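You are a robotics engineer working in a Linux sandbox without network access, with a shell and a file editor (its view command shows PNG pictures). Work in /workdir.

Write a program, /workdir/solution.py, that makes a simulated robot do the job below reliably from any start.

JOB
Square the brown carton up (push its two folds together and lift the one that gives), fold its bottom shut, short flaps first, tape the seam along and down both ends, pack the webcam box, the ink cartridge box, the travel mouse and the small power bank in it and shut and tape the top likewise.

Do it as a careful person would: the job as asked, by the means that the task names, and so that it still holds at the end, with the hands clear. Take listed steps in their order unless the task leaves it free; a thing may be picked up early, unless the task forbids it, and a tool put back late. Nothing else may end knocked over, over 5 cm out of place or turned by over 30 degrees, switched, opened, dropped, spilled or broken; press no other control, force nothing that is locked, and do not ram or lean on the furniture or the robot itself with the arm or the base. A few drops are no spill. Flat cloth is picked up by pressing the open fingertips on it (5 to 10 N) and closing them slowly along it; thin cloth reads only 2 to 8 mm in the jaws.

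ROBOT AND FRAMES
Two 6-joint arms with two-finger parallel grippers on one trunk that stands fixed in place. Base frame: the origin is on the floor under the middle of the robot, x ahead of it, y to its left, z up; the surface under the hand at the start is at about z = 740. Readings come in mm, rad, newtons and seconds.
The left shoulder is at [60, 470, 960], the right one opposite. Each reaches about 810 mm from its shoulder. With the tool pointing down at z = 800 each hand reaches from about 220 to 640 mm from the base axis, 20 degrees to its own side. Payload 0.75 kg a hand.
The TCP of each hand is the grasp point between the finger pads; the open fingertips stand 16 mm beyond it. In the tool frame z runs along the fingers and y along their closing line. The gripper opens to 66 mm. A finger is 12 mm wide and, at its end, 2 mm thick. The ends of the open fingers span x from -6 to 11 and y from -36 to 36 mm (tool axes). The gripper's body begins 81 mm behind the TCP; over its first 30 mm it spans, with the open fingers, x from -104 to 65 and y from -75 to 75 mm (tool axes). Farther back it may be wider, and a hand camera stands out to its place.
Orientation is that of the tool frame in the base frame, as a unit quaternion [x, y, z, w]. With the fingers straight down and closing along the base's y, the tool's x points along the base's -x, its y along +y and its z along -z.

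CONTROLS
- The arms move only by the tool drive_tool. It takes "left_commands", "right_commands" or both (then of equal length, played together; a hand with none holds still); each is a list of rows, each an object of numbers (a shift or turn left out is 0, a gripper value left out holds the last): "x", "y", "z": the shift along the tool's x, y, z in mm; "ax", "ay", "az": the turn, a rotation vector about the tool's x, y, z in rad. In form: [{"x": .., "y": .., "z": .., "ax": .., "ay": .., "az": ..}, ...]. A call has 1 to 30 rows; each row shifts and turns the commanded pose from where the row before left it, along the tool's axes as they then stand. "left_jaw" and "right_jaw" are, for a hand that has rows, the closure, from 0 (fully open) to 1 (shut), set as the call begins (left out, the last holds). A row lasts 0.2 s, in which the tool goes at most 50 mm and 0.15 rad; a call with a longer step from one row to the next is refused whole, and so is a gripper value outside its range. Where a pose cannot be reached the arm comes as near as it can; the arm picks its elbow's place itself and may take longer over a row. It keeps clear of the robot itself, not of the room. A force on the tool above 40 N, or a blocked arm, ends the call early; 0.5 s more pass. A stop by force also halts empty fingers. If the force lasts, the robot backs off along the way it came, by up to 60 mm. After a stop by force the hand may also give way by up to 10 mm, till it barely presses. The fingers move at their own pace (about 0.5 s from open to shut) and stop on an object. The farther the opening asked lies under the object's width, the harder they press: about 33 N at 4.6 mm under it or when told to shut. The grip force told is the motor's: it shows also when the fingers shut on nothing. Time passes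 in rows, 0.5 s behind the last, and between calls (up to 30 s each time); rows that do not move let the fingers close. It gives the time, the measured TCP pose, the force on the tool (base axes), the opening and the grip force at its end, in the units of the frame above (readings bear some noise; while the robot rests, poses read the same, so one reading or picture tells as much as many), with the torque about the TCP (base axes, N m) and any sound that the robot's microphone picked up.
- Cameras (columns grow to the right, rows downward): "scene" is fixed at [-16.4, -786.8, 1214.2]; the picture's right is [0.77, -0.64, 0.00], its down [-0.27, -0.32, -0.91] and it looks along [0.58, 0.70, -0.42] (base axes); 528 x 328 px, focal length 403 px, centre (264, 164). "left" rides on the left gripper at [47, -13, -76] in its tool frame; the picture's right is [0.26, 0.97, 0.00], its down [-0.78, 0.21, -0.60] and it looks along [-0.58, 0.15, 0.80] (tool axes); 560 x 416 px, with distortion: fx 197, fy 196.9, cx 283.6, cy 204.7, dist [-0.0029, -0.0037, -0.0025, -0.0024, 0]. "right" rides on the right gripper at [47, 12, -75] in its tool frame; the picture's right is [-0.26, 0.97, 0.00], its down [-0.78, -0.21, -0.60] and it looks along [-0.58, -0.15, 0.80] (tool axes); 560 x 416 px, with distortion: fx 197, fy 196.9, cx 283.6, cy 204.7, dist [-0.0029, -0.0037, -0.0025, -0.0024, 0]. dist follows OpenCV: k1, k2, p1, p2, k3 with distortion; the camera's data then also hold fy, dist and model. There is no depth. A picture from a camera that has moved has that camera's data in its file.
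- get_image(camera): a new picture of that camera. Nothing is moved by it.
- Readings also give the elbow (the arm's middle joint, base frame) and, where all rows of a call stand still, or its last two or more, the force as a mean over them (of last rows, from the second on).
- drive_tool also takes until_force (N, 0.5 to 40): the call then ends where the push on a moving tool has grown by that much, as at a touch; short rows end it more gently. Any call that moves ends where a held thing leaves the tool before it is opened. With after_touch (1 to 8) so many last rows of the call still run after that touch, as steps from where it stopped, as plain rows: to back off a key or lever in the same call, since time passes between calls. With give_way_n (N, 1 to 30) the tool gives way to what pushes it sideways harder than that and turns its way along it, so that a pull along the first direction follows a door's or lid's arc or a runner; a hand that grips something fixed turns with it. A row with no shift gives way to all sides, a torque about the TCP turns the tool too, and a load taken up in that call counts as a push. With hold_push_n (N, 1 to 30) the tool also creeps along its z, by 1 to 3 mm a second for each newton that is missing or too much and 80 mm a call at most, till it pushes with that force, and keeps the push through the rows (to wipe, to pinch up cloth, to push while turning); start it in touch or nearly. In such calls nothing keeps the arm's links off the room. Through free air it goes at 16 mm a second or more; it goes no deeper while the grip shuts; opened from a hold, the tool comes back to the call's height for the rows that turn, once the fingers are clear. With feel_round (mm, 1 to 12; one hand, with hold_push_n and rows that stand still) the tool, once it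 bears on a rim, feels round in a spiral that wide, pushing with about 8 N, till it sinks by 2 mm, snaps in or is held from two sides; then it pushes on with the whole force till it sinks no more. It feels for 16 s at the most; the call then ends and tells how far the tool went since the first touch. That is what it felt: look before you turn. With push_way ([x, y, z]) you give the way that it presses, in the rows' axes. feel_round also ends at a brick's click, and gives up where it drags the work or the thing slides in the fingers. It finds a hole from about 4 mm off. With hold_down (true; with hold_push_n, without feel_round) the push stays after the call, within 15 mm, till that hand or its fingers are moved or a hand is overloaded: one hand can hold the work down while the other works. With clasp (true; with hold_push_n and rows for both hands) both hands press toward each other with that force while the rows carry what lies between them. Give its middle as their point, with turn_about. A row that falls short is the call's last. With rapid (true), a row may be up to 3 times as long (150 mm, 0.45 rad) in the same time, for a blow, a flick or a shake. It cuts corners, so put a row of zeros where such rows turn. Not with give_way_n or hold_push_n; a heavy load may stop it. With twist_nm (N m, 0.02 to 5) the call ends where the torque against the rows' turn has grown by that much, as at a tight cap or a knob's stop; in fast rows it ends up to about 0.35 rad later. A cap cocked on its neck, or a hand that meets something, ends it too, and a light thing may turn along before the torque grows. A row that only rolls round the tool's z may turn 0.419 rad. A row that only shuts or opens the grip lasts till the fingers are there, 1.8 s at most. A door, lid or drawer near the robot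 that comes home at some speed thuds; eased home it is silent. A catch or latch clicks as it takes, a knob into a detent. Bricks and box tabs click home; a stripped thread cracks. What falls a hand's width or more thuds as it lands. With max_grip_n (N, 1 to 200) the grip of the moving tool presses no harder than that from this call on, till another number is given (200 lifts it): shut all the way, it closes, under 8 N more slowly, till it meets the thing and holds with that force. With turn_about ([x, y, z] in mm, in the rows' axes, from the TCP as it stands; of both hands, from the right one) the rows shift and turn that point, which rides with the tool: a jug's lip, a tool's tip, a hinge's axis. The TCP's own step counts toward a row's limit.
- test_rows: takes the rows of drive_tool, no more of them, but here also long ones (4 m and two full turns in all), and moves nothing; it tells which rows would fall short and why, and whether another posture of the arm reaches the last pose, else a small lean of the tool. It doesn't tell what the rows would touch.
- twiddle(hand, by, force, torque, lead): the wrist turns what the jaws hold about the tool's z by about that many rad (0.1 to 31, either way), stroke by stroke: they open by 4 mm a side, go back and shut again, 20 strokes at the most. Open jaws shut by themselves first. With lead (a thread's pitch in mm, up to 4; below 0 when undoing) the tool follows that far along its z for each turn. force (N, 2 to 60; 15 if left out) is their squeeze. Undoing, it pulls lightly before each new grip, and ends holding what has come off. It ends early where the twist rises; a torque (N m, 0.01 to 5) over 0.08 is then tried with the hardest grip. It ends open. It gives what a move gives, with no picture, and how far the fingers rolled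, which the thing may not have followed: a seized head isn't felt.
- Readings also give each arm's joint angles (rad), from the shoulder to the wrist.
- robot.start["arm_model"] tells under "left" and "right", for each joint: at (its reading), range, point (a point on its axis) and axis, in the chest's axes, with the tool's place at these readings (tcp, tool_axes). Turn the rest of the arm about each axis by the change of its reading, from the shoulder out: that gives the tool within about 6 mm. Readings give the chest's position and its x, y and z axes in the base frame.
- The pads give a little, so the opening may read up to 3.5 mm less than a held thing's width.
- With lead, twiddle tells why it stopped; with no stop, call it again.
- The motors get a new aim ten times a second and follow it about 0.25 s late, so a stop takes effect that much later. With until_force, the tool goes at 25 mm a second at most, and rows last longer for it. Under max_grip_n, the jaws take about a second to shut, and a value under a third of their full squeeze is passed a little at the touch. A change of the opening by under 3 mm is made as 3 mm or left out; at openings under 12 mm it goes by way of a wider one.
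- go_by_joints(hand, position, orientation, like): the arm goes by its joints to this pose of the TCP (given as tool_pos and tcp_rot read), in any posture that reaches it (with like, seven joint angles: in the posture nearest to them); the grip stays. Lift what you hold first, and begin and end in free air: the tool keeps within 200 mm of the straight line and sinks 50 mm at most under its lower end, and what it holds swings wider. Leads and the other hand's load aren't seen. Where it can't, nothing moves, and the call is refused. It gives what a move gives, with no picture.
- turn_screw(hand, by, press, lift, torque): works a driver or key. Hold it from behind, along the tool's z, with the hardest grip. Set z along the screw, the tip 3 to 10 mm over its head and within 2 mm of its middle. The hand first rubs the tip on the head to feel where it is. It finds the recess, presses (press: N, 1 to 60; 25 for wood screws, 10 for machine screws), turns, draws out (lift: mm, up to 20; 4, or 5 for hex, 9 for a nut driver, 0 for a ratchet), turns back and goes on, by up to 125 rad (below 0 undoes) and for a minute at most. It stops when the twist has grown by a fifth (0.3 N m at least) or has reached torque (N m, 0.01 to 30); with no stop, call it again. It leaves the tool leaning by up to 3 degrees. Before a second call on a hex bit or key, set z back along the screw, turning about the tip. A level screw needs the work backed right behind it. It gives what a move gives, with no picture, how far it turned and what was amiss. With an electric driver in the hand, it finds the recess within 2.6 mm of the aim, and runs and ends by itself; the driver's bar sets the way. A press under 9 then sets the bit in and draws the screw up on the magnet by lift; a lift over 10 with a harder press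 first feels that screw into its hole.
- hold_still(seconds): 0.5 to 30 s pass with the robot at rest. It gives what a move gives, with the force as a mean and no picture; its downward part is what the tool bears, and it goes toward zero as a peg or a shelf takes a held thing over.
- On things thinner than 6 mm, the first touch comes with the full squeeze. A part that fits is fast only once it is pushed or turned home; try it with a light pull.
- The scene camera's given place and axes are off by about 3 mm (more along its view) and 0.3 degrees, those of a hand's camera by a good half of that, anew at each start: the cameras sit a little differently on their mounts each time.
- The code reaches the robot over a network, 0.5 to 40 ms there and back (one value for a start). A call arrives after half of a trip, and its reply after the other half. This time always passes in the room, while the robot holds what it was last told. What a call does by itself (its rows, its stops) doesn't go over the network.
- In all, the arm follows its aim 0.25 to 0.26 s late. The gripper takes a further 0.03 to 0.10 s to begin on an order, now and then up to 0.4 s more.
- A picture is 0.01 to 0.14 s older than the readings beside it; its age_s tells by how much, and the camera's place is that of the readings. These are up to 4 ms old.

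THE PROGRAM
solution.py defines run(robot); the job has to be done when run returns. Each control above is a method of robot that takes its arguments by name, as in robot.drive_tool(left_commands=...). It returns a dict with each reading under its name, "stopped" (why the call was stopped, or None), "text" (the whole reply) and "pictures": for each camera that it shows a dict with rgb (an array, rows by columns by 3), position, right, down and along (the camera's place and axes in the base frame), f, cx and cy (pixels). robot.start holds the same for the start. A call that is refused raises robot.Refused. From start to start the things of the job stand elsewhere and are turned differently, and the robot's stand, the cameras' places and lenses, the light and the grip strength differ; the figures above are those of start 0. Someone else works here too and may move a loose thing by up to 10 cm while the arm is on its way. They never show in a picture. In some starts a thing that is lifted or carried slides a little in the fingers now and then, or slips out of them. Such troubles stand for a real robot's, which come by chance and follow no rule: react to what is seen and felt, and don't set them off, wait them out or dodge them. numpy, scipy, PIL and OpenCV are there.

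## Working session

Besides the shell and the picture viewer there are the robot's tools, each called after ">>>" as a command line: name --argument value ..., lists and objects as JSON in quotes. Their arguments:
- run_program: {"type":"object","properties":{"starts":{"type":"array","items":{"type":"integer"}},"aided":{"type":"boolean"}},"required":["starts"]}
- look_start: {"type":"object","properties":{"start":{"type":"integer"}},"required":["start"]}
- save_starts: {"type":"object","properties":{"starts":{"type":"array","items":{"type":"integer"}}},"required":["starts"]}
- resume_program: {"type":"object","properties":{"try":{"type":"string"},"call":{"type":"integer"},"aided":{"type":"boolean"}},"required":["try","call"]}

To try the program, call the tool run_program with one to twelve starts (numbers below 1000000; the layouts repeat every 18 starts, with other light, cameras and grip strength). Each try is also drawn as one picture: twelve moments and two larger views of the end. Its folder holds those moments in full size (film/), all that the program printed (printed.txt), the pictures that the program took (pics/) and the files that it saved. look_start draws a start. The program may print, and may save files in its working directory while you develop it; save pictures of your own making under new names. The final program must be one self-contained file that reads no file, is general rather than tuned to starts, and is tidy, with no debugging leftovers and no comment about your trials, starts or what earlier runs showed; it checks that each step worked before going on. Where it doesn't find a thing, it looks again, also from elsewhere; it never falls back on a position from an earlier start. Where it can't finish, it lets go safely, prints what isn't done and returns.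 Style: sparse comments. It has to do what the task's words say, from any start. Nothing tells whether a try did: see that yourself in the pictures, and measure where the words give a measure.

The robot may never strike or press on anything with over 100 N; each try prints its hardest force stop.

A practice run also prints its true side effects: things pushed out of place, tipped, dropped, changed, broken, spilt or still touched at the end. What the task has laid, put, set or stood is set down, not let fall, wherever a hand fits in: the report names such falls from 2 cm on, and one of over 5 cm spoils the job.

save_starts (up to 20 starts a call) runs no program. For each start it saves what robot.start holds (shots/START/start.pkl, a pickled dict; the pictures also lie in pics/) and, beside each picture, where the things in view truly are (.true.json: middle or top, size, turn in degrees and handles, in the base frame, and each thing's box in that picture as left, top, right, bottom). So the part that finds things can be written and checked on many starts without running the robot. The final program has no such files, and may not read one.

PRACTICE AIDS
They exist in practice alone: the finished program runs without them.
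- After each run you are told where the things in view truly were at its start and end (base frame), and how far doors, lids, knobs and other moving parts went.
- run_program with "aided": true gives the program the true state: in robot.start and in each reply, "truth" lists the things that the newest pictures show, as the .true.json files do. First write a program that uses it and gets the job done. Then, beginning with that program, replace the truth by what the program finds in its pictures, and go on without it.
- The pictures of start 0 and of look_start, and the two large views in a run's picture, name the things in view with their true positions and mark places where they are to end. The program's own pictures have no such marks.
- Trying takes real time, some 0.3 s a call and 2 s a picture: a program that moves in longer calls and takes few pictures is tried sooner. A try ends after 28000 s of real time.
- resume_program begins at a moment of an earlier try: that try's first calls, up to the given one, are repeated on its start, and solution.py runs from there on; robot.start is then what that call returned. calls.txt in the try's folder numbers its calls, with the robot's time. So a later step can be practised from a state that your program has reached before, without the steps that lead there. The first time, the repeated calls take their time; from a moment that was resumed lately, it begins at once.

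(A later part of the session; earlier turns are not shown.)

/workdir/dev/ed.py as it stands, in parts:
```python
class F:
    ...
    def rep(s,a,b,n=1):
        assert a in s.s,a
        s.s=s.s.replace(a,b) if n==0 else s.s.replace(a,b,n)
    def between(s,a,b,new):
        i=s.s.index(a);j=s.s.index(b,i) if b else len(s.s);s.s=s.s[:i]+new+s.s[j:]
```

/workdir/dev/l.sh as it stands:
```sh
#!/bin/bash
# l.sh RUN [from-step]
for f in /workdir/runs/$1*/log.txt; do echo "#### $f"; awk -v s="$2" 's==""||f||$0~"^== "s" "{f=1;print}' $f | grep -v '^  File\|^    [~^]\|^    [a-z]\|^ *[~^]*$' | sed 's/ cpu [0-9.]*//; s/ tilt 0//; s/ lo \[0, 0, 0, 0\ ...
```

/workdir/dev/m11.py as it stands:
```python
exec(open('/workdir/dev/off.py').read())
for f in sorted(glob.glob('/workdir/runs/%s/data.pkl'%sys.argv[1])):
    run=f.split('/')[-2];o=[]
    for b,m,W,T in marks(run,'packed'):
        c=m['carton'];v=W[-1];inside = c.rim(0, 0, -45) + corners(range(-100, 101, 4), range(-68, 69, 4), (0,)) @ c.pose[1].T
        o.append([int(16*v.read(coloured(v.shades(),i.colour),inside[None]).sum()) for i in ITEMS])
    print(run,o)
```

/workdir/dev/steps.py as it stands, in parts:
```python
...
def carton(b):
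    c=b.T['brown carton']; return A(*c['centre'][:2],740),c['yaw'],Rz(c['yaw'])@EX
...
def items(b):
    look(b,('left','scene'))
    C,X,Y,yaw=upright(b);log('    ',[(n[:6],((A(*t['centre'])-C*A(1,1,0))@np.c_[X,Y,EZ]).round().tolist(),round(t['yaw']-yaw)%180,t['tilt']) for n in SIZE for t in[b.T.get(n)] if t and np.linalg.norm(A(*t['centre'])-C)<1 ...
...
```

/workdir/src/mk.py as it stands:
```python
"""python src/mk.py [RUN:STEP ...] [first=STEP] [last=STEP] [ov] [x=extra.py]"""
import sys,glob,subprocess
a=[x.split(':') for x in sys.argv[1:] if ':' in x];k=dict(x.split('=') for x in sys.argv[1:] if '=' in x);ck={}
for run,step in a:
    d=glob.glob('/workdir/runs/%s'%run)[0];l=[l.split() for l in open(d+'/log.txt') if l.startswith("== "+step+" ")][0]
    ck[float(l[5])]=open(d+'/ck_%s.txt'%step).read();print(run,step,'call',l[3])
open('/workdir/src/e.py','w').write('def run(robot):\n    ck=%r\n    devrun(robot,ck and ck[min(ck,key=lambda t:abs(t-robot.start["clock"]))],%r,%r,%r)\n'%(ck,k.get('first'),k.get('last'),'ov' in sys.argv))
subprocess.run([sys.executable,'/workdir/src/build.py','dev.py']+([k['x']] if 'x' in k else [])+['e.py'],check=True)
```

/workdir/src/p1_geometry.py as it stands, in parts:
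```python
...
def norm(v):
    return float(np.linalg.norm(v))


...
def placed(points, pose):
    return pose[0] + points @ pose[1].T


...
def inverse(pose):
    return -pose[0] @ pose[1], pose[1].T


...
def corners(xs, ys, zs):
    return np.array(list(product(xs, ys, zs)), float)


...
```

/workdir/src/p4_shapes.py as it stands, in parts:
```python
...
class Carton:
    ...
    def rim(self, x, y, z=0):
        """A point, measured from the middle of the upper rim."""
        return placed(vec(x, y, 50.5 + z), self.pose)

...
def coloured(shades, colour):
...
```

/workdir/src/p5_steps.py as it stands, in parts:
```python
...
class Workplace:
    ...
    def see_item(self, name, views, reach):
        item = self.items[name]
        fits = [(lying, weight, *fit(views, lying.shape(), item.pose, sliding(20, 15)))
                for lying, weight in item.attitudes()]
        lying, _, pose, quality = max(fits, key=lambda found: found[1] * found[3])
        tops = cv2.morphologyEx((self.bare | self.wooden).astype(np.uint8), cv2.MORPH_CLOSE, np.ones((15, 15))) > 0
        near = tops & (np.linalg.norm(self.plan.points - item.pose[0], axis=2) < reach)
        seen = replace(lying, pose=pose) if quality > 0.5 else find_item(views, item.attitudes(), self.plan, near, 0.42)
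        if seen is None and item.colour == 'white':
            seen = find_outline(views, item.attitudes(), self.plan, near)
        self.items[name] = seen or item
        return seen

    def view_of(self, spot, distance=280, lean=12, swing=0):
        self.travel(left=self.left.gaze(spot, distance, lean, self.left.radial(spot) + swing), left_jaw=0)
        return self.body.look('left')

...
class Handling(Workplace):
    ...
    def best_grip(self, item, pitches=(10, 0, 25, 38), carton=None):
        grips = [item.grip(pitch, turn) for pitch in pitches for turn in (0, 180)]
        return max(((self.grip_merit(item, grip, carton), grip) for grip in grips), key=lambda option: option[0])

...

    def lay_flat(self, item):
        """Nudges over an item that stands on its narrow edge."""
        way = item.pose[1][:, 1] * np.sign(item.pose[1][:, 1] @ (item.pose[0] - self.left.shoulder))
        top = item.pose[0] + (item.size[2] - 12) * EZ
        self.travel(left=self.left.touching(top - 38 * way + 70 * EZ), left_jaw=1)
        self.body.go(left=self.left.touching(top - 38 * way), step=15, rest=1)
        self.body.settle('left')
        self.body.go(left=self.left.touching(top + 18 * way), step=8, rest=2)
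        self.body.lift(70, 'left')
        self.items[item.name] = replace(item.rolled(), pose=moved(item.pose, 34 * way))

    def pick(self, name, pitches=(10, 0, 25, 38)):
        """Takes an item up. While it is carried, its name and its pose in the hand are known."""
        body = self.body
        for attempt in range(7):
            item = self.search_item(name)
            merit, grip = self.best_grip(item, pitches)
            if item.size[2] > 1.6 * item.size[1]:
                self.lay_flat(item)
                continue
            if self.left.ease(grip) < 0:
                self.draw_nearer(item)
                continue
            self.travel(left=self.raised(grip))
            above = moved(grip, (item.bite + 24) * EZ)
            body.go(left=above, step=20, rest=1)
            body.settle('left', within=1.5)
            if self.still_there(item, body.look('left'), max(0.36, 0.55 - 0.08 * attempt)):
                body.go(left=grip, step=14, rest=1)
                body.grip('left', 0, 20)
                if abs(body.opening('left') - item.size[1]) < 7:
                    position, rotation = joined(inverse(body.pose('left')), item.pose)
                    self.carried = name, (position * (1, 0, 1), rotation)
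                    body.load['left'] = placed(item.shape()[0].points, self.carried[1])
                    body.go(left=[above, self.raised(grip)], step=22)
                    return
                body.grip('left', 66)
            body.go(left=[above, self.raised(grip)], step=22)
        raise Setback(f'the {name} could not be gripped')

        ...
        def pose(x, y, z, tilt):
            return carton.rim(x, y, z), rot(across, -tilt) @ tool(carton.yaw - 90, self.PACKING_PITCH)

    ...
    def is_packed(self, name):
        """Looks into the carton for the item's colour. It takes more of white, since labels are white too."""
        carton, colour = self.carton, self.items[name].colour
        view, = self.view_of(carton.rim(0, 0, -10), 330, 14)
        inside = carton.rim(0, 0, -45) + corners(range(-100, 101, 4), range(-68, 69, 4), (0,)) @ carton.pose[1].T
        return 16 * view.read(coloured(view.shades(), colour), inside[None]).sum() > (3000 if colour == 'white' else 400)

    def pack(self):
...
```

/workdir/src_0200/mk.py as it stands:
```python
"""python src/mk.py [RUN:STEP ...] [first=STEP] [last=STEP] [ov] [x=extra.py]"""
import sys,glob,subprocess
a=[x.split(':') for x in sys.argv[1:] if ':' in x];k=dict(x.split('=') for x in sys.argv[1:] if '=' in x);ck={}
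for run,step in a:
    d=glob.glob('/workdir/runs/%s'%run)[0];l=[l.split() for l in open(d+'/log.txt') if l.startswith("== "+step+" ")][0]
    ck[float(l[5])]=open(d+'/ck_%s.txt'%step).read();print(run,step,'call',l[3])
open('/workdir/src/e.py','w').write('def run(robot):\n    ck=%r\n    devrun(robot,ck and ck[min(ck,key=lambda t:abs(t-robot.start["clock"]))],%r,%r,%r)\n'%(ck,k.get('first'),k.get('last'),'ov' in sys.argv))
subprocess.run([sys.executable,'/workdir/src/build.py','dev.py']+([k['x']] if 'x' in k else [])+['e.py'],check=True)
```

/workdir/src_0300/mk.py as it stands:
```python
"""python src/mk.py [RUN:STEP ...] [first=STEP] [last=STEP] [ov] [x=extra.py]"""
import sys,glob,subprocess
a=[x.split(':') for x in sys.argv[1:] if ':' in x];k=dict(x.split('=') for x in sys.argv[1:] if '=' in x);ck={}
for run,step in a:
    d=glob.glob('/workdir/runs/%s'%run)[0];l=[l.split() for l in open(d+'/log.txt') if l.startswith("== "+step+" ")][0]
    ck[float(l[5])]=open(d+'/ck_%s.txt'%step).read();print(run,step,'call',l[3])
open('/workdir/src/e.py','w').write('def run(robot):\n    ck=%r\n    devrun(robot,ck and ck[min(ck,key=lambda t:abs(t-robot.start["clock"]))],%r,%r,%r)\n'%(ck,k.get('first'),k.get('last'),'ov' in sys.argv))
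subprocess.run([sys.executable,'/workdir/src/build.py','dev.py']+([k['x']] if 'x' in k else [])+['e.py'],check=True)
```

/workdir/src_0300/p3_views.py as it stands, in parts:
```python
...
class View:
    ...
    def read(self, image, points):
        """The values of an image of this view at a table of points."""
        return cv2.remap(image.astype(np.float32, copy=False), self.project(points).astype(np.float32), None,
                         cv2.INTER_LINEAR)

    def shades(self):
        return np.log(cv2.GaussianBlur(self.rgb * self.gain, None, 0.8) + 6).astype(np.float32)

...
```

```bash
cd /workdir; dev/l.sh 083 | grep -v '^ b ' | sed -n '14,200p' | cut -c1-170
```

```text
 485 660s locate q 0.46 [376.9 -24.1 792.4] yaw -32.5 sh 90 up [0,0,0,0] lo [90,90,90,90]  err [ 2.2 -2.4] -0.6
 487 664s item travel 140 ([331.0,351.0],-88) ('err',[-2.0,2.0],2,0)
 489 665s item travel 140 ([331.0,350.0],-88) ('err',[-2.0,1.0],2,0)
 494 672s still True q 0.82 [-2. 1.2]
 506 696s packed travel True ([58.0,-21.0,72.0],0)
 510 698s locate q 0.47 [376.4 -24.3 792.4] yaw -32.6 sh 90 up [0,0,0,0] lo [90,90,90,90]  err [ 1.7 -2.8] -0.6
 512 702s item small 140 ([577.0,296.0],18) ('err',[-1.0,1.0],-1,90)
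 514 705s item small 140 ([578.0,296.0],18) ('err',[-0.0,1.0],-1,90)
 521 715s item small 140 ([586.0,267.0],5) ('err',[-0.0,2.0],0,90)
 528 726s item small 140 ([585.0,239.0],-13) ('err',[-1.0,2.0],0,90)
 535 736s item small 140 ([577.0,214.0],-18) ('err',[-1.0,3.0],-1,90)
 542 746s item small 140 ([569.0,186.0],-21) ('err',[-0.0,2.0],-1,90)
 549 756s item small 140 ([557.0,160.0],-24) ('err',[-1.0,2.0],-1,90)
 556 766s item small 140 ([545.0,134.0],-26) ('err',[-1.0,2.0],0,90)
 561 774s SETBACK the small power bank could not be gripped @ pack:1239 stow:1208 pick:1149
 574 789s locate q 0.48 [377.1 -23.8 792.4] yaw -32.5 sh 90 up [0,0,0,0] lo [90,90,90,90]  err [ 2.5 -2.4] -0.5
 576 792s item small 140 ([532.0,109.0],-29) ('err',[-1.0,2.0],-1,90)
 578 794s item small 140 ([533.0,108.0],-29) ('err',[0.0,1.0],-1,90)
 586 805s item small 140 ([520.0,85.0],-32) ('err',[-1.0,2.0],-1,90)
 593 815s item small 140 ([504.0,62.0],-33) ('err',[0.0,2.0],0,90)
 600 825s item small 140 ([492.0,43.0],-36) ('err',[-0.0,2.0],-1,90)
 607 835s item small 140 ([476.0,24.0],-36) ('err',[-1.0,2.0],0,90)
 614 845s item small 140 ([461.0,5.0],-39) ('err',[0.0,2.0],-1,90)
 622 856s item small 140 ([445.0,-11.0],-41) ('err',[-2.0,3.0],-1,90)
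 628 865s SETBACK the small power bank could not be gripped @ pack:1239 stow:1208 pick:1149
 641 880s locate q 0.45 [309.1 -95.1 792.4] yaw -36.5 sh 90 up [0,0,0,0] lo [90,90,90,90]  err [ 1.9 -2.8] -0.1
 652 901s locate q 0.49 [373.2 -21.5 792.4] yaw -27.9 sh 90 up [0,0,0,0] lo [90,90,90,90]  err [ 0.8 -2.6] 0.4
 654 905s item small 140 ([346.0,-24.0],60) ('err',[-131.0,-53.0],88,90)
 656 907s item small 140 ([345.0,-28.0],64) None
 662 916s item small 140 ([358.0,-37.0],57) None
 !! 665 921.0 stopped in row 6 (left hand): the force on the tool passed its limit at 40 N (the readings []
 665 921s SETBACK stopped in row 6 (left hand): the force on the tool passed its limit at 40 N (th @ pack:1239 stow:1207 park:1185 pick:1132 draw_nearer:1105
 678 937s locate q 0.43 [352.8 -32.4 792.4] yaw -20.0 sh 90 up [0,0,0,0] lo [90,90,90,90]  err [ 1.7 -2.4] -0.1
 680 940s item small 140 ([331.0,-52.0],74) ('err',[-146.0,-81.0],-78,90)
 682 942s item small 140 ([336.0,-53.0],70) ('err',[-141.0,-82.0],-82,90)
 !! 685 947.9 stopped in row 8 (left hand): the force on the tool passed its limit at 40 N (the readings []
 685 948s SETBACK stopped in row 8 (left hand): the force on the tool passed its limit at 40 N (th @ pack:1239 stow:1207 park:1185 pick:1132 draw_nearer:1105
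 698 963s locate q 0.45 [342.6 -33.3 792.4] yaw -15.6 sh 90 up [0,0,0,0] lo [90,90,90,90]  err [-0. -0.9] -0.7
 709 981s locate q 0.42 [355.6 -13.3 792.4] yaw -28.2 sh 90 up [0,0,0,0] lo [90,90,90,90]  err [ 2.2 -1.9] 0.3
 711 984s item small 140 ([330.0,-32.0],66) None
 713 986s item small 140 ([337.0,-31.0],62) None
 !! 716 991.3 stopped in row 6 (left hand): the force on the tool passed its limit at 40 N (the readings []
 716 991s SETBACK stopped in row 6 (left hand): the force on the tool passed its limit at 40 N (th @ pack:1239 stow:1207 park:1185 pick:1132 draw_nearer:1105
 729 1007s locate q 0.45 [333.8 -20.4 792.4] yaw -17.8 sh 90 up [0,0,0,0] lo [90,90,90,90]  err [-0.2 -1.2] -0.8
 740 1025s locate q 0.41 [343.8 -4.4 792.4] yaw -28.0 sh 90 up [0,0,0,0] lo [90,90,90,90]  err [ 1.9 -2.4] -0.2
 742 1028s item small 140 ([312.0,-14.0],63) ('err',[-165.0,-44.0],-89,90)
 744 1030s item small 140 ([312.0,-15.0],64) ('err',[-165.0,-45.0],-88,90)
 750 1040s item small 140 ([318.0,-28.0],67) ('err',[-159.0,-58.0],-85,90)
 !! 755 1046.4 stopped in row 3 (left hand): the force on the tool passed its limit at 40 N (the readings []
 755 1046s SETBACK stopped in row 3 (left hand): the force on the tool passed its limit at 40 N (th @ pack:1239 stow:1207 park:1185 pick:1132 draw_nearer:1105
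 768 1062s locate q 0.38 [310.6 10.3 792.4] yaw -16.5 sh 90 up [0,0,0,0] lo [90,90,90,90]  err [-0.9 -0.8] -0.9
 778 1080s locate q 0.25 the carton is not as expected [375. -20. 792.4] yaw -28.0 sh 90 up [0,0,0,0] lo [90,90,90,90]
 BAD err [ 57.6 -29.2 0. ] 0.4 true [317.4 9.2 792.4] yaw -28.4 sh 88 up [32,-1,1,-12] lo [90,90,90,90]
 778 1080s SETBACK the carton is not as expected @ pack:1239 stow:1204 recentre:1017 locate:2016 locate:959
GAVE UP pack
end call 786 clock 1090.7 real 431
```

```bash
cd /workdir; export OMP_NUM_THREADS=1 OPENBLAS_NUM_THREADS=1; cat > /tmp/e.py <<'EOF'
exec(open('dev/ed.py').read())
with F('src/p5_steps.py') as f:
    f.between('    def lay_flat(self, item):','    def pick(self','')
    f.rep('''            merit, grip = self.best_grip(item, pitches)
            if item.size[2] > 1.6 * item.size[1]:
                self.lay_flat(item)
                continue
''','''            _, grip = self.best_grip(item, pitches)
''')
    f.rep('''        tops = cv2.morphologyEx((self.bare | self.wooden).astype(np.uint8), cv2.MORPH_CLOSE, np.ones((15, 15))) > 0
        near = tops & (np.linalg.norm(self.plan.points - item.pose[0], axis=2) < reach)
''','''        near = cv2.morphologyEx((self.bare | self.wooden).astype(np.uint8), cv2.MORPH_CLOSE, np.ones((15, 15))) > 0
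        near &= np.linalg.norm(self.plan.points - item.pose[0], axis=2) < reach
        if self.carton.upright:
            near &= (np.abs(placed(self.plan.points, inverse(self.carton.pose))[..., :2]) > (120, 85)).any(axis=2)
''')
EOF
python /tmp/e.py; python src/mk.py 082_start56:pack
```

```text
082_start56 pack call 432
```

>>> resume_program --try "082_start56" --call 432 --aided true

```text
start 56: the program ran to its end; ended at 1081 s after 241 calls; force stops 0; side effects: none; picture: runs/084_start56/film.png
truly, at the start (base frame, mm): webcam box middle [545.0, 74.0, 765.0], turned -62.0 degrees; brown carton inside top [436.0, -98.0, 818.0], turned -105.0 degrees; ink cartridge box middle [310.0, -6.0, 764.0], turned -108.0 degrees; travel mouse middle [412.0, 89.0, 756.0], turned -114.0 degrees; small power bank middle [632.0, 205.0, 751.0], turned 37.0 degrees; brown carton back bottom flap middle [354.0, -231.0, 751.0], turned to 0.0 degrees (shut 90.0, open 0.0); brown carton front bottom flap middle [394.0, -86.0, 742.0], turned to 0.0 degrees (shut 90.0, open 0.0); brown carton left bottom flap middle [407.0, -53.0, 748.0], turned to 0.0 degrees (shut 90.0, open 0.0); brown carton back wall middle [440.0, -254.0, 751.0], turned to 178.0 degrees (shut 90.0, open 0.0); brown carton left wall middle [489.0, -76.0, 748.0], turned to 2.0 degrees (shut 90.0, open 0.0); brown carton back top flap middle [525.0, -278.0, 751.0], turned to 0.0 degrees (shut 90.0, open 0.0); brown carton front top flap middle [565.0, -133.0, 742.0], turned to 0.0 degrees (shut 90.0, open 0.0); brown carton left top flap middle [571.0, -98.0, 748.0], turned to 0.0 degrees (shut 90.0, open 0.0)
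truly, at the end (base frame, mm): brown carton middle [415.0, 43.0, 792.0], turned -32.0 degrees; webcam box middle [409.0, -70.0, 772.0], turned 55.0 degrees; brown carton inside top [375.0, -22.0, 748.0], turned -32.0 degrees; ink cartridge box middle [352.0, -33.0, 768.0], turned 59.0 degrees; travel mouse middle [412.0, -75.0, 814.0], turned -33.0 degrees; small power bank middle [363.0, -36.0, 814.0], turned -123.0 degrees; folded red t-shirt middle [470.0, 570.0, 771.0], turned -89.0 degrees; blue tape gun middle [485.0, -558.0, 769.0], turned 18.0 degrees; brown carton back top flap middle [338.0, -91.0, 881.0], turned to -0.9 degrees (shut 90.0, open 0.0); folded cream t-shirt middle [473.0, 574.0, 750.0], turned -91.0 degrees; brown carton right top flap middle [473.0, -83.0, 877.0], turned to -1.5 degrees (shut 90.0, open 0.0); brown carton front top flap middle [414.0, 42.0, 881.0], turned to 1.1 degrees (shut 90.0, open 0.0); brown carton left top flap middle [281.0, 35.0, 877.0], turned to 0.0 degrees (shut 90.0, open 0.0); brown carton back wall middle [338.0, -90.0, 792.0], turned to 91.9 degrees (shut 90.0, open 0.0); brown carton right wall middle [472.0, -82.0, 792.0], turned to 88.1 degrees (shut 90.0, open 0.0)
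truly, parts that move: brown carton back bottom flap turns from 90 (shut) to 0 (open) degrees: 0 at the start, 0 to 90.1 on the way, 90.1 at the end; brown carton front bottom flap turns from 90 (shut) to 0 (open) degrees: 0 at the start, 0 to 90.2 on the way, 90.2 at the end; brown carton left bottom flap turns from 90 (shut) to 0 (open) degrees: 0 at the start, 0 to 89.9 on the way, 89.9 at the end; brown carton back wall turns from 90 (shut) to 0 (open) degrees: 178 at the start, 91.9 to 178 on the way, 91.9 at the end; brown carton left wall turns from 90 (shut) to 0 (open) degrees: 2 at the start, 2 to 88.1 on the way, 88.1 at the end; brown carton back top flap turns from 90 (shut) to 0 (open) degrees: 0 at the start, -1 to 0 on the way, -0.9 at the end; brown carton front top flap turns from 90 (shut) to 0 (open) degrees: 0 at the start, 0 to 1.1 on the way, 1.1 at the end; brown carton left top flap turns from 90 (shut) to 0 (open) degrees: 0 at the start, 0 to 0 on the way, 0 at the end
Setback: the small power bank is not seen in the carton
Setback: the small power bank is not seen in the carton
Setback: the small power bank is not seen in the carton
Setback: the small power bank is not seen in the carton
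Setback: the small power bank is not seen in the carton
Setback: the small power bank is not seen in the carton
Setback: the small power bank is not seen in the carton
```

```bash
cd /workdir; dev/l.sh 084 | grep -v '^ b ' | sed -n '19,200p' | cut -c1-170
```

```text
 509 697s locate q 0.49 [378.4 -26.3 792.4] yaw -32.1 sh 90 up [0,0,0,0] lo [90,90,90,90]  err [ 2. -2.8] -0.4
 511 700s item small 140 ([577.0,296.0],18) ('err',[-1.0,1.0],-1,90)
 513 703s item small 140 ([577.0,297.0],19) ('err',[-1.0,2.0],0,90)
 518 709s still True q 0.75 [-0.6 1.8]
 531 736s packed small False ([-5.0,-18.0,72.0],90)
 531 736s SETBACK the small power bank is not seen in the carton @ pack:1229
 543 748s locate q 0.48 [377.8 -25. 792.4] yaw -32.1 sh 90 up [0,0,0,0] lo [90,90,90,90]  err [ 1.4 -1.5] -0.5
 545 752s item small 140 None [363.0,-36.0,814.0]
 547 756s item small 180 None [363.0,-36.0,814.0]
 549 763s item small 300 None [363.0,-36.0,814.0]
 551 774s item small 450 None [363.0,-36.0,814.0]
 553 791s packed small False ([-5.0,-18.0,72.0],90)
 553 791s SETBACK the small power bank is not seen in the carton @ pack:1229
 565 802s locate q 0.47 [377. -24.2 792.4] yaw -32.3 sh 90 up [0,0,0,0] lo [90,90,90,90]  err [ 0.6 -0.7] -0.6
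 567 806s item small 140 None [363.0,-36.0,814.0]
 569 810s item small 180 None [363.0,-36.0,814.0]
 571 817s item small 300 None [363.0,-36.0,814.0]
 573 828s item small 450 None [363.0,-36.0,814.0]
 575 846s packed small False ([-5.0,-18.0,72.0],90)
 575 846s SETBACK the small power bank is not seen in the carton @ pack:1229
 587 857s locate q 0.48 [376.5 -23.9 792.4] yaw -32.1 sh 90 up [0,0,0,0] lo [90,90,90,90]  err [ 0.1 -0.4] -0.4
 589 861s item small 140 None [363.0,-36.0,814.0]
 591 865s item small 180 None [363.0,-36.0,814.0]
 593 872s item small 300 None [363.0,-36.0,814.0]
 595 884s item small 450 None [363.0,-36.0,814.0]
 597 902s packed small False ([-5.0,-18.0,72.0],90)
 597 902s SETBACK the small power bank is not seen in the carton @ pack:1229
 609 913s locate q 0.47 [375.9 -24.3 792.4] yaw -31.4 sh 90 up [0,0,0,0] lo [90,90,90,90]  err [-0.5 -0.8] 0.2
 611 917s item small 140 None [363.0,-36.0,814.0]
 613 921s item small 180 None [363.0,-36.0,814.0]
 615 928s item small 300 None [363.0,-36.0,814.0]
 617 940s item small 450 None [363.0,-36.0,814.0]
 619 958s packed small False ([-5.0,-18.0,72.0],90)
 619 958s SETBACK the small power bank is not seen in the carton @ pack:1229
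 631 969s locate q 0.47 [376. -24.4 792.4] yaw -32.0 sh 90 up [0,0,0,0] lo [90,90,90,90]  err [-0.4 -0.9] -0.3
 633 973s item small 140 None [363.0,-36.0,814.0]
 635 977s item small 180 None [363.0,-36.0,814.0]
 637 984s item small 300 None [363.0,-36.0,814.0]
 639 997s item small 450 None [363.0,-36.0,814.0]
 641 1015s packed small False ([-5.0,-18.0,72.0],90)
 641 1015s SETBACK the small power bank is not seen in the carton @ pack:1229
 653 1026s locate q 0.46 [375.5 -24.3 792.4] yaw -31.9 sh 90 up [0,0,0,0] lo [90,90,90,90]  err [-0.9 -0.8] -0.2
 655 1030s item small 140 None [363.0,-36.0,814.0]
 657 1034s item small 180 None [363.0,-36.0,814.0]
 659 1040s item small 300 ([856.0,228.0],88) ('err',[493.0,264.0],31,90)
 661 1052s item small 60 None [363.0,-36.0,814.0]
 663 1055s item small 450 None [363.0,-36.0,814.0]
 665 1073s packed small False ([-5.0,-18.0,72.0],90)
 665 1073s SETBACK the small power bank is not seen in the carton @ pack:1229
GAVE UP pack
end call 673 clock 1081.4 real 533
```

```bash
cd /workdir; export OMP_NUM_THREADS=1 OPENBLAS_NUM_THREADS=1; python dev/m11.py '084*' | cut -c1-200; cat > /tmp/e.py <<'EOF'
exec(open('dev/ed.py').read())
with F('src/p5_steps.py') as f:
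    f.between('    def is_packed(self, name):','    def pack(self):','''    def is_packed(self, name):
        """Looks into the carton for the item's colour. It takes more of white, since labels are white too."""
        carton, item = self.carton, self.items[name]
        view, = self.view_of(carton.rim(0, 0, -10), 330, 14)
        inside = carton.rim(0, 0, -45) + corners(range(-100, 101, 4), range(-68, 69, 4), (0,)) @ carton.pose[1].T
        area = 16 * view.read(coloured(view.shades(), item.colour), inside[None]).sum()
        return area > (0.66 if item.colour == 'white' else 0.12) * item.size[0] * item.size[1]

''')
EOF
python /tmp/e.py; python src/mk.py
```

```text
084_start56 [[1681, 0, 0, 1589], [1800, 3117, 0, 3634], [1943, 1111, 4098, 1510], [1361, 831, 3995, 2797], [1341, 812, 4023, 2776], [1343, 761, 3955, 2534], [1397, 736, 4093, 2662], [1392, 713, 4123, 
```

>>> run_program --starts '[56,57,60,68,63,71,54,59,67,73,76,82]' --aided true

```text
start 56: the program ran to its end; ended at 1101 s after 824 calls; force stops 0; side effects: none; picture: runs/085_start56/film.png
truly, at the start (base frame, mm): webcam box middle [545.0, 74.0, 765.0], turned -62.0 degrees; brown carton inside top [436.0, -98.0, 818.0], turned -105.0 degrees; ink cartridge box middle [310.0, -6.0, 764.0], turned -108.0 degrees; travel mouse middle [412.0, 89.0, 756.0], turned -114.0 degrees; small power bank middle [632.0, 205.0, 751.0], turned 37.0 degrees; brown carton back bottom flap middle [354.0, -231.0, 751.0], turned to 0.0 degrees (shut 90.0, open 0.0); brown carton front bottom flap middle [394.0, -86.0, 742.0], turned to 0.0 degrees (shut 90.0, open 0.0); brown carton left bottom flap middle [407.0, -53.0, 748.0], turned to 0.0 degrees (shut 90.0, open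 0.0); brown carton back wall middle [440.0, -254.0, 751.0], turned to 178.0 degrees (shut 90.0, open 0.0); brown carton left wall middle [489.0, -76.0, 748.0], turned to 2.0 degrees (shut 90.0, open 0.0); brown carton back top flap middle [525.0, -278.0, 751.0], turned to 0.0 degrees (shut 90.0, open 0.0); brown carton front top flap middle [565.0, -133.0, 742.0], turned to 0.0 degrees (shut 90.0, open 0.0); brown carton left top flap middle [571.0, -98.0, 748.0], turned to 0.0 degrees (shut 90.0, open 0.0)
truly, at the end (base frame, mm): brown carton middle [388.0, 13.0, 792.0], turned -29.0 degrees; blue tape gun middle [494.0, -560.0, 769.0], turned 18.0 degrees; brown carton left top flap middle [287.0, -19.0, 839.0], turned to 90.0 degrees (shut 90.0, open 0.0); brown carton left wall middle [254.0, -1.0, 792.0], turned to 89.0 degrees (shut 90.0, open 0.0); brown carton front top flap middle [369.0, -20.0, 843.0], turned to 90.3 degrees (shut 90.0, open 0.0); black power plug middle [517.0, -759.0, 746.0], turned -90.0 degrees; black power lead middle [422.0, -790.0, 743.0]; brown carton back top flap middle [334.0, -89.0, 843.0], turned to 90.3 degrees (shut 90.0, open 0.0); black power plug middle [517.0, -821.0, 746.0], turned -90.0 degrees; brown carton right top flap middle [416.0, -91.0, 839.0], turned to 90.0 degrees (shut 90.0, open 0.0); brown carton back wall middle [315.0, -122.0, 792.0], turned to 91.0 degrees (shut 90.0, open 0.0); yellow network plug middle [518.0, -889.0, 746.0], turned -90.0 degrees; yellow network lead middle [387.0, -920.0, 743.0]
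truly, parts that move: brown carton back bottom flap turns from 90 (shut) to 0 (open) degrees: 0 at the start, -12.4 to 90.4 on the way, 90 at the end; brown carton front bottom flap turns from 90 (shut) to 0 (open) degrees: 0 at the start, -3.8 to 90.4 on the way, 90 at the end; brown carton left bottom flap turns from 90 (shut) to 0 (open) degrees: 0 at the start, 0 to 148.3 on the way, 89.7 at the end; brown carton back wall turns from 90 (shut) to 0 (open) degrees: 178 at the start, 45 to 178 on the way, 91 at the end; brown carton left wall turns from 90 (shut) to 0 (open) degrees: 2 at the start, 2 to 135 on the way, 89 at the end; brown carton back top flap turns from 90 (shut) to 0 (open) degrees: 0 at the start, -7.6 to 90.4 on the way, 90.3 at the end; brown carton front top flap turns from 90 (shut) to 0 (open) degrees: 0 at the start, -1.3 to 90.4 on the way, 90.3 at the end; brown carton left top flap turns from 90 (shut) to 0 (open) degrees: 0 at the start, -0.9 to 148.8 on the way, 90 at the end

start 57: the program ran to its end; ended at 1136 s after 850 calls; force stops 0; side effects: none; picture: runs/085_start57/film.png
truly, at the start (base frame, mm): webcam box middle [380.0, -76.0, 765.0], turned 39.0 degrees; brown carton inside top [402.0, -325.0, 818.0], turned -68.0 degrees; ink cartridge box middle [496.0, 39.0, 764.0], turned 60.0 degrees; travel mouse middle [546.0, -101.0, 756.0], turned -38.0 degrees; small power bank middle [367.0, 50.0, 751.0], turned -72.0 degrees; brown carton left bottom flap middle [351.0, -308.0, 748.0], turned to 0.0 degrees (shut 90.0, open 0.0); brown carton front bottom flap middle [361.0, -342.0, 742.0], turned to 0.0 degrees (shut 90.0, open 0.0); folded red t-shirt middle [520.0, 420.0, 771.0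], turned -89.0 degrees; brown carton left wall middle [430.0, -276.0, 748.0], turned to 2.0 degrees (shut 90.0, open 0.0); folded cream t-shirt middle [523.0, 424.0, 750.0], turned -91.0 degrees; brown carton back bottom flap middle [416.0, -481.0, 751.0], turned to 0.0 degrees (shut 90.0, open 0.0); brown carton back wall middle [499.0, -448.0, 751.0], turned to 178.0 degrees (shut 90.0, open 0.0); brown carton right bottom flap middle [433.0, -512.0, 744.0], turned to -0.0 degrees (shut 90.0, open 0.0); brown carton left top flap middle [509.0, -245.0, 748.0], turned to 0.0 degrees (shut 90.0, open 0.0); brown carton front top flap middle [526.0, -276.0, 742.0], turned to 0.0 degrees (shut 90.0, open 0.0); brown carton right wall middle [512.0, -481.0, 744.0], turned to 2.0 degrees (shut 90.0, open 0.0)
truly, at the end (base frame, mm): brown carton middle [420.0, 10.0, 792.0], turned -29.0 degrees; blue tape gun middle [519.0, -735.0, 769.0], turned 29.0 degrees; brown carton left top flap middle [321.0, -22.0, 839.0], turned to 90.1 degrees (shut 90.0, open 0.0); brown carton left wall middle [287.0, -4.0, 792.0], turned to 88.5 degrees (shut 90.0, open 0.0); brown carton front top flap middle [402.0, -23.0, 843.0], turned to 90.3 degrees (shut 90.0, open 0.0); black power plug middle [567.0, -909.0, 746.0], turned -90.0 degrees; black power lead middle [472.0, -940.0, 743.0]; brown carton back top flap middle [368.0, -93.0, 843.0], turned to 90.2 degrees (shut 90.0, open 0.0); black power plug middle [567.0, -971.0, 746.0], turned -90.0 degrees; brown carton back wall middle [350.0, -126.0, 792.0], turned to 91.5 degrees (shut 90.0, open 0.0); yellow network lead middle [437.0, -1070.0, 743.0]; power backup switch middle [706.0, -1055.0, 811.0], turned to -11.0 degrees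 (shut -11.0, open 11.0)
truly, parts that move: brown carton left bottom flap turns from 90 (shut) to 0 (open) degrees: 0 at the start, 0 to 150.5 on the way, 89.7 at the end; brown carton front bottom flap turns from 90 (shut) to 0 (open) degrees: 0 at the start, 0 to 90.4 on the way, 90 at the end; brown carton left wall turns from 90 (shut) to 0 (open) degrees: 2 at the start, 2 to 135 on the way, 88.5 at the end; brown carton back bottom flap turns from 90 (shut) to 0 (open) degrees: 0 at the start, -13.1 to 90.4 on the way, 90.2 at the end; brown carton back wall turns from 90 (shut) to 0 (open) degrees: 178 at the start, 45 to 178 on the way, 91.5 at the end; brown carton right bottom flap turns from 90 (shut) to 0 (open) degrees: -0 at the start, -0 to 154.5 on the way, 89.7 at the end; brown carton left top flap turns from 90 (shut) to 0 (open) degrees: 0 at the start, 0 to 151.1 on the way, 90.1 at the end; brown carton front top flap turns from 90 (shut) to 0 (open) degrees: 0 at the start, -0.1 to 90.4 on the way, 90.3 at the end
Setback: stopped in row 6 (left hand): the held thing left the tool; the commanded pose is now the measured one
Setback: stopped in row 6 (left hand): the held thing left the tool; the commanded pose is now the measured one

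start 60: the program ran to its end; ended at 1006 s after 785 calls; force stops 0; side effects: none; picture: runs/085_start60/film.png
truly, at the start (base frame, mm): brown carton middle [367.0, -114.0, 742.0], turned -70.0 degrees; webcam box middle [579.0, 77.0, 765.0], turned -1.0 degrees; brown carton inside top [325.0, -129.0, 818.0], turned -70.0 degrees; ink cartridge box middle [552.0, 168.0, 764.0], turned -17.0 degrees; travel mouse middle [376.0, 103.0, 756.0], turned -111.0 degrees; small power bank middle [312.0, 232.0, 751.0], turned 55.0 degrees; brown carton back wall middle [418.0, -255.0, 751.0], turned to 178.0 degrees (shut 90.0, open 0.0); brown carton back bottom flap middle [335.0, -285.0, 751.0], turned to 0.0 degrees (shut 90.0, open 0.0); brown carton right wall middle [430.0, -289.0, 744.0], turned to 2.0 degrees (shut 90.0, open 0.0); brown carton back top flap middle [502.0, -225.0, 751.0], turned to 0.0 degrees (shut 90.0, open 0.0); brown carton right bottom flap middle [350.0, -317.0, 744.0], turned to -0.0 degrees (shut 90.0, open 0.0); brown carton left wall middle [355.0, -81.0, 748.0], turned to 2.0 degrees (shut 90.0, open 0.0); brown carton front bottom flap middle [284.0, -144.0, 742.0], turned to 0.0 degrees (shut 90.0, open 0.0); brown carton front top flap middle [451.0, -84.0, 742.0], turned to 0.0 degrees (shut 90.0, open 0.0); brown carton left bottom flap middle [275.0, -110.0, 748.0], turned to 0.0 degrees (shut 90.0, open 0.0); brown carton left top flap middle [435.0, -52.0, 748.0], turned to 0.0 degrees (shut 90.0, open 0.0)
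truly, at the end (base frame, mm): brown carton middle [408.0, 2.0, 792.0], turned -28.0 degrees; blue tape gun middle [428.0, -470.0, 769.0], turned 11.0 degrees; brown carton left top flap middle [310.0, -32.0, 839.0], turned to 90.0 degrees (shut 90.0, open 0.0); brown carton left wall middle [275.0, -15.0, 792.0], turned to 88.3 degrees (shut 90.0, open 0.0); brown carton front top flap middle [390.0, -32.0, 843.0], turned to 90.3 degrees (shut 90.0, open 0.0); brown carton back top flap middle [358.0, -102.0, 843.0], turned to 90.3 degrees (shut 90.0, open 0.0); black power plug middle [467.0, -709.0, 746.0], turned -90.0 degrees; black power lead middle [373.0, -740.0, 743.0]; brown carton right top flap middle [439.0, -102.0, 839.0], turned to 90.0 degrees (shut 90.0, open 0.0); black power plug middle [467.0, -771.0, 746.0], turned -90.0 degrees; brown carton back wall middle [340.0, -136.0, 792.0], turned to 91.7 degrees (shut 90.0, open 0.0); brown carton back bottom flap middle [358.0, -102.0, 742.0], turned to 90.0 degrees (shut 90.0, open 0.0); yellow network plug middle [469.0, -839.0, 746.0], turned -90.0 degrees; brown carton right wall middle [473.0, -119.0, 792.0], turned to 88.3 degrees (shut 90.0, open 0.0)
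truly, parts that move: brown carton back wall turns from 90 (shut) to 0 (open) degrees: 178 at the start, 45 to 178 on the way, 91.7 at the end; brown carton back bottom flap turns from 90 (shut) to 0 (open) degrees: 0 at the start, -10.3 to 90.4 on the way, 90 at the end; brown carton right wall turns from 90 (shut) to 0 (open) degrees: 2 at the start, 2 to 135 on the way, 88.3 at the end; brown carton back top flap turns from 90 (shut) to 0 (open) degrees: 0 at the start, -13.2 to 90.3 on the way, 90.3 at the end; brown carton right bottom flap turns from 90 (shut) to 0 (open) degrees: -0 at the start, -0 to 148.6 on the way, 89.7 at the end; brown carton left wall turns from 90 (shut) to 0 (open) degrees: 2 at the start, 2 to 135 on the way, 88.3 at the end; brown carton front bottom flap turns from 90 (shut) to 0 (open) degrees: 0 at the start, -5 to 90.4 on the way, 90 at the end; brown carton front top flap turns from 90 (shut) to 0 (open) degrees: 0 at the start, -1.1 to 90.4 on the way, 90.3 at the end

start 68: the program ran to its end; ended at 1308 s after 920 calls; force stops 22, the hardest at 57 N; side effects: none; picture: runs/085_start68/film.png
truly, at the start (base frame, mm): brown carton middle [303.0, -128.0, 742.0], turned -91.0 degrees; webcam box middle [599.0, 16.0, 765.0], turned 41.0 degrees; brown carton inside top [259.0, -127.0, 818.0], turned -91.0 degrees; ink cartridge box middle [499.0, 141.0, 764.0], turned 29.0 degrees; travel mouse middle [437.0, 48.0, 756.0], turned -103.0 degrees; small power bank middle [274.0, 110.0, 751.0], turned -91.0 degrees; brown carton back top flap middle [389.0, -279.0, 751.0], turned to 0.0 degrees (shut 90.0, open 0.0); brown carton back wall middle [300.0, -278.0, 751.0], turned to 178.0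 degrees (shut 90.0, open 0.0); brown carton front top flap middle [392.0, -130.0, 742.0], turned to 0.0 degrees (shut 90.0, open 0.0); brown carton left top flap middle [389.0, -94.0, 748.0], turned to 0.0 degrees (shut 90.0, open 0.0); brown carton left wall middle [304.0, -93.0, 748.0], turned to 2.0 degrees (shut 90.0, open 0.0); brown carton back bottom flap middle [211.0, -276.0, 751.0], turned to 0.0 degrees (shut 90.0, open 0.0); brown carton front bottom flap middle [215.0, -126.0, 742.0], turned to 0.0 degrees (shut 90.0, open 0.0); brown carton left bottom flap middle [219.0, -91.0, 748.0], turned to 0.0 degrees (shut 90.0, open 0.0); blue tape gun middle [432.0, -560.0, 769.0], turned 34.0 degrees
truly, at the end (base frame, mm): brown carton middle [327.0, -127.0, 866.0], turned -31.0 degrees; webcam box middle [569.0, 157.0, 765.0], turned -65.0 degrees; brown carton inside top [366.0, -60.0, 911.0], turned -31.0 degrees; ink cartridge box middle [423.0, 280.0, 764.0], turned -11.0 degrees; travel mouse middle [292.0, 297.0, 756.0], turned -179.0 degrees; small power bank middle [536.0, 304.0, 751.0], turned 90.0 degrees; black power plug middle [467.0, -809.0, 746.0], turned -90.0 degrees; black power lead middle [372.0, -840.0, 743.0]; black power plug middle [467.0, -871.0, 746.0], turned -90.0 degrees; folded red t-shirt middle [420.0, 520.0, 771.0], turned -89.0 degrees; yellow network plug middle [468.0, -939.0, 746.0], turned -90.0 degrees; folded cream t-shirt middle [423.0, 524.0, 750.0], turned -91.0 degrees; yellow network lead middle [337.0, -970.0, 743.0]; yellow network plug middle [468.0, -1001.0, 746.0], turned -90.0 degrees; power backup switch middle [606.0, -955.0, 811.0], turned to -11.0 degrees (shut -11.0, open 11.0); brown carton back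 bottom flap middle [395.0, -24.0, 940.0], turned to 53.3 degrees (shut 90.0, open 0.0)
truly, parts that move: brown carton back top flap turns from 90 (shut) to 0 (open) degrees: 0 at the start, -1.7 to 3.5 on the way, -1.5 at the end; brown carton back wall turns from 90 (shut) to 0 (open) degrees: 178 at the start, 45 to 178 on the way, 92.6 at the end; brown carton front top flap turns from 90 (shut) to 0 (open) degrees: 0 at the start, -0.9 to 3.5 on the way, 2.8 at the end; brown carton left top flap turns from 90 (shut) to 0 (open) degrees: 0 at the start, 0 to 0 on the way, -0 at the end; brown carton left wall turns from 90 (shut) to 0 (open) degrees: 2 at the start, 2 to 135 on the way, 87.4 at the end; brown carton back bottom flap turns from 90 (shut) to 0 (open) degrees: 0 at the start, -11.4 to 90.4 on the way, 53.3 at the end; brown carton front bottom flap turns from 90 (shut) to 0 (open) degrees: 0 at the start, -2 to 90.4 on the way, 53.3 at the end; brown carton left bottom flap turns from 90 (shut) to 0 (open) degrees: 0 at the start, 0 to 150.4 on the way, 89.4 at the end
Setback: stopped in row 4 (right hand): the force on the tool passed its limit at 42 N (the readings are from after the stop); the commanded pose is now the measured one
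Setback: the tape gun is not found
Setback: the tape gun is not found
Setback: the tape gun is not found
Setback: the long flaps are not held down
Setback: the tape gun is not found
Setback: the tape gun is not found

start 63: the program ran to its end; ended at 992 s after 755 calls; force stops 0; side effects: none; picture: runs/085_start63/film.png
truly, at the start (base frame, mm): brown carton middle [445.0, -114.0, 742.0], turned -84.0 degrees; webcam box middle [624.0, 112.0, 765.0], turned 43.0 degrees; brown carton inside top [401.0, -119.0, 818.0], turned -84.0 degrees; ink cartridge box middle [500.0, 212.0, 764.0], turned -132.0 degrees; travel mouse middle [437.0, 47.0, 756.0], turned -103.0 degrees; small power bank middle [329.0, 204.0, 751.0], turned 124.0 degrees; brown carton back bottom flap middle [373.0, -273.0, 751.0], turned to 0.0 degrees (shut 90.0, open 0.0); brown carton front bottom flap middle [357.0, -124.0, 742.0], turned to 0.0 degrees (shut 90.0, open 0.0); brown carton left bottom flap middle [357.0, -89.0, 748.0], turned to 0.0 degrees (shut 90.0, open 0.0); brown carton back wall middle [461.0, -263.0, 751.0], turned to 178.0 degrees (shut 90.0, open 0.0); brown carton left wall middle [442.0, -80.0, 748.0], turned to 2.0 degrees (shut 90.0, open 0.0); brown carton right bottom flap middle [381.0, -307.0, 744.0], turned to -0.0 degrees (shut 90.0, open 0.0); brown carton right wall middle [465.0, -299.0, 744.0], turned to 2.0 degrees (shut 90.0, open 0.0); brown carton back top flap middle [550.0, -254.0, 751.0], turned to 0.0 degrees (shut 90.0, open 0.0); brown carton front top flap middle [534.0, -105.0, 742.0], turned to 0.0 degrees (shut 90.0, open 0.0); brown carton left top flap middle [526.0, -70.0, 748.0], turned to 0.0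 degrees (shut 90.0, open 0.0)
truly, at the end (base frame, mm): brown carton middle [401.0, 3.0, 792.0], turned -30.0 degrees; blue tape gun middle [461.0, -535.0, 769.0], turned 9.0 degrees; brown carton left top flap middle [301.0, -26.0, 839.0], turned to 90.0 degrees (shut 90.0, open 0.0); brown carton left wall middle [267.0, -7.0, 792.0], turned to 88.6 degrees (shut 90.0, open 0.0); brown carton front top flap middle [382.0, -29.0, 843.0], turned to 90.3 degrees (shut 90.0, open 0.0); black power plug middle [517.0, -759.0, 746.0], turned -90.0 degrees; brown carton back top flap middle [346.0, -98.0, 843.0], turned to 90.3 degrees (shut 90.0, open 0.0); black power lead middle [423.0, -790.0, 743.0]; black power plug middle [517.0, -821.0, 746.0], turned -90.0 degrees; brown carton right top flap middle [427.0, -102.0, 839.0], turned to 90.0 degrees (shut 90.0, open 0.0); brown carton back wall middle [326.0, -131.0, 792.0], turned to 91.4 degrees (shut 90.0, open 0.0); brown carton back bottom flap middle [346.0, -98.0, 742.0], turned to 90.0 degrees (shut 90.0, open 0.0); yellow network plug middle [519.0, -889.0, 746.0], turned -90.0 degrees
truly, parts that move: brown carton back bottom flap turns from 90 (shut) to 0 (open) degrees: 0 at the start, -12.5 to 90.4 on the way, 90 at the end; brown carton front bottom flap turns from 90 (shut) to 0 (open) degrees: 0 at the start, -3.6 to 90.4 on the way, 90 at the end; brown carton left bottom flap turns from 90 (shut) to 0 (open) degrees: 0 at the start, 0 to 148.5 on the way, 89.7 at the end; brown carton back wall turns from 90 (shut) to 0 (open) degrees: 178 at the start, 45 to 178 on the way, 91.4 at the end; brown carton left wall turns from 90 (shut) to 0 (open) degrees: 2 at the start, 2 to 135 on the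 way, 88.6 at the end; brown carton right bottom flap turns from 90 (shut) to 0 (open) degrees: -0 at the start, -0 to 154.5 on the way, 89.7 at the end; brown carton right wall turns from 90 (shut) to 0 (open) degrees: 2 at the start, 2 to 135 on the way, 88.6 at the end; brown carton back top flap turns from 90 (shut) to 0 (open) degrees: 0 at the start, -13 to 90.3 on the way, 90.3 at the end

start 71: the program ran to its end; ended at 951 s after 749 calls; force stops 0; side effects: none; picture: runs/085_start71/film.png
truly, at the start (base frame, mm): brown carton middle [430.0, -156.0, 742.0], turned -78.0 degrees; webcam box middle [330.0, 61.0, 765.0], turned -174.0 degrees; brown carton inside top [386.0, -166.0, 818.0], turned -78.0 degrees; ink cartridge box middle [507.0, 255.0, 764.0], turned 125.0 degrees; travel mouse middle [452.0, 78.0, 756.0], turned -115.0 degrees; small power bank middle [588.0, 127.0, 751.0], turned 7.0 degrees; brown carton left bottom flap middle [339.0, -140.0, 748.0], turned to 0.0 degrees (shut 90.0, open 0.0); brown carton left wall middle [422.0, -122.0, 748.0], turned to 2.0 degrees (shut 90.0, open 0.0); brown carton front bottom flap middle [343.0, -175.0, 742.0], turned to 0.0 degrees (shut 90.0, open 0.0); brown carton left top flap middle [505.0, -104.0, 748.0], turned to 0.0 degrees (shut 90.0, open 0.0); brown carton front top flap middle [517.0, -138.0, 742.0], turned to 0.0 degrees (shut 90.0, open 0.0); brown carton back bottom flap middle [374.0, -321.0, 751.0], turned to 0.0 degrees (shut 90.0, open 0.0); brown carton back wall middle [461.0, -303.0, 751.0], turned to 178.0 degrees (shut 90.0, open 0.0); brown carton right bottom flap middle [385.0, -355.0, 744.0], turned to -0.0 degrees (shut 90.0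, open 0.0); brown carton right wall middle [468.0, -337.0, 744.0], turned to 2.0 degrees (shut 90.0, open 0.0)
truly, at the end (base frame, mm): brown carton middle [392.0, 14.0, 792.0], turned -27.0 degrees; blue tape gun middle [553.0, -536.0, 769.0], turned -22.0 degrees; brown carton left top flap middle [295.0, -21.0, 839.0], turned to 90.0 degrees (shut 90.0, open 0.0); brown carton front top flap middle [375.0, -20.0, 843.0], turned to 90.3 degrees (shut 90.0, open 0.0); brown carton left wall middle [260.0, -5.0, 792.0], turned to 87.8 degrees (shut 90.0, open 0.0); black power plug middle [517.0, -759.0, 746.0], turned -90.0 degrees; brown carton back top flap middle [344.0, -92.0, 843.0], turned to 90.3 degrees (shut 90.0, open 0.0); black power lead middle [422.0, -790.0, 743.0]; black power plug middle [517.0, -821.0, 746.0], turned -90.0 degrees; brown carton right top flap middle [425.0, -91.0, 839.0], turned to 90.0 degrees (shut 90.0, open 0.0); brown carton back wall middle [327.0, -125.0, 792.0], turned to 92.2 degrees (shut 90.0, open 0.0); yellow network plug middle [518.0, -889.0, 746.0], turned -90.0 degrees; brown carton right wall middle [459.0, -107.0, 792.0], turned to 87.8 degrees (shut 90.0, open 0.0)
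truly, parts that move: brown carton left bottom flap turns from 90 (shut) to 0 (open) degrees: 0 at the start, 0 to 149 on the way, 89.7 at the end; brown carton left wall turns from 90 (shut) to 0 (open) degrees: 2 at the start, 2 to 135 on the way, 87.8 at the end; brown carton front bottom flap turns from 90 (shut) to 0 (open) degrees: 0 at the start, -2.5 to 90.4 on the way, 90 at the end; brown carton left top flap turns from 90 (shut) to 0 (open) degrees: 0 at the start, 0 to 148.4 on the way, 90 at the end; brown carton front top flap turns from 90 (shut) to 0 (open) degrees: 0 at the start, -0.8 to 90.3 on the way, 90.3 at the end; brown carton back bottom flap turns from 90 (shut) to 0 (open) degrees: 0 at the start, -11.4 to 90.4 on the way, 90 at the end; brown carton back wall turns from 90 (shut) to 0 (open) degrees: 178 at the start, 45 to 178 on the way, 92.2 at the end; brown carton right bottom flap turns from 90 (shut) to 0 (open) degrees: -0 at the start, -0 to 151.3 on the way, 89.7 at the end

start 54: the program ran to its end; ended at 1509 s after 1186 calls; force stops 0; side effects: none; picture: runs/085_start54/film.png
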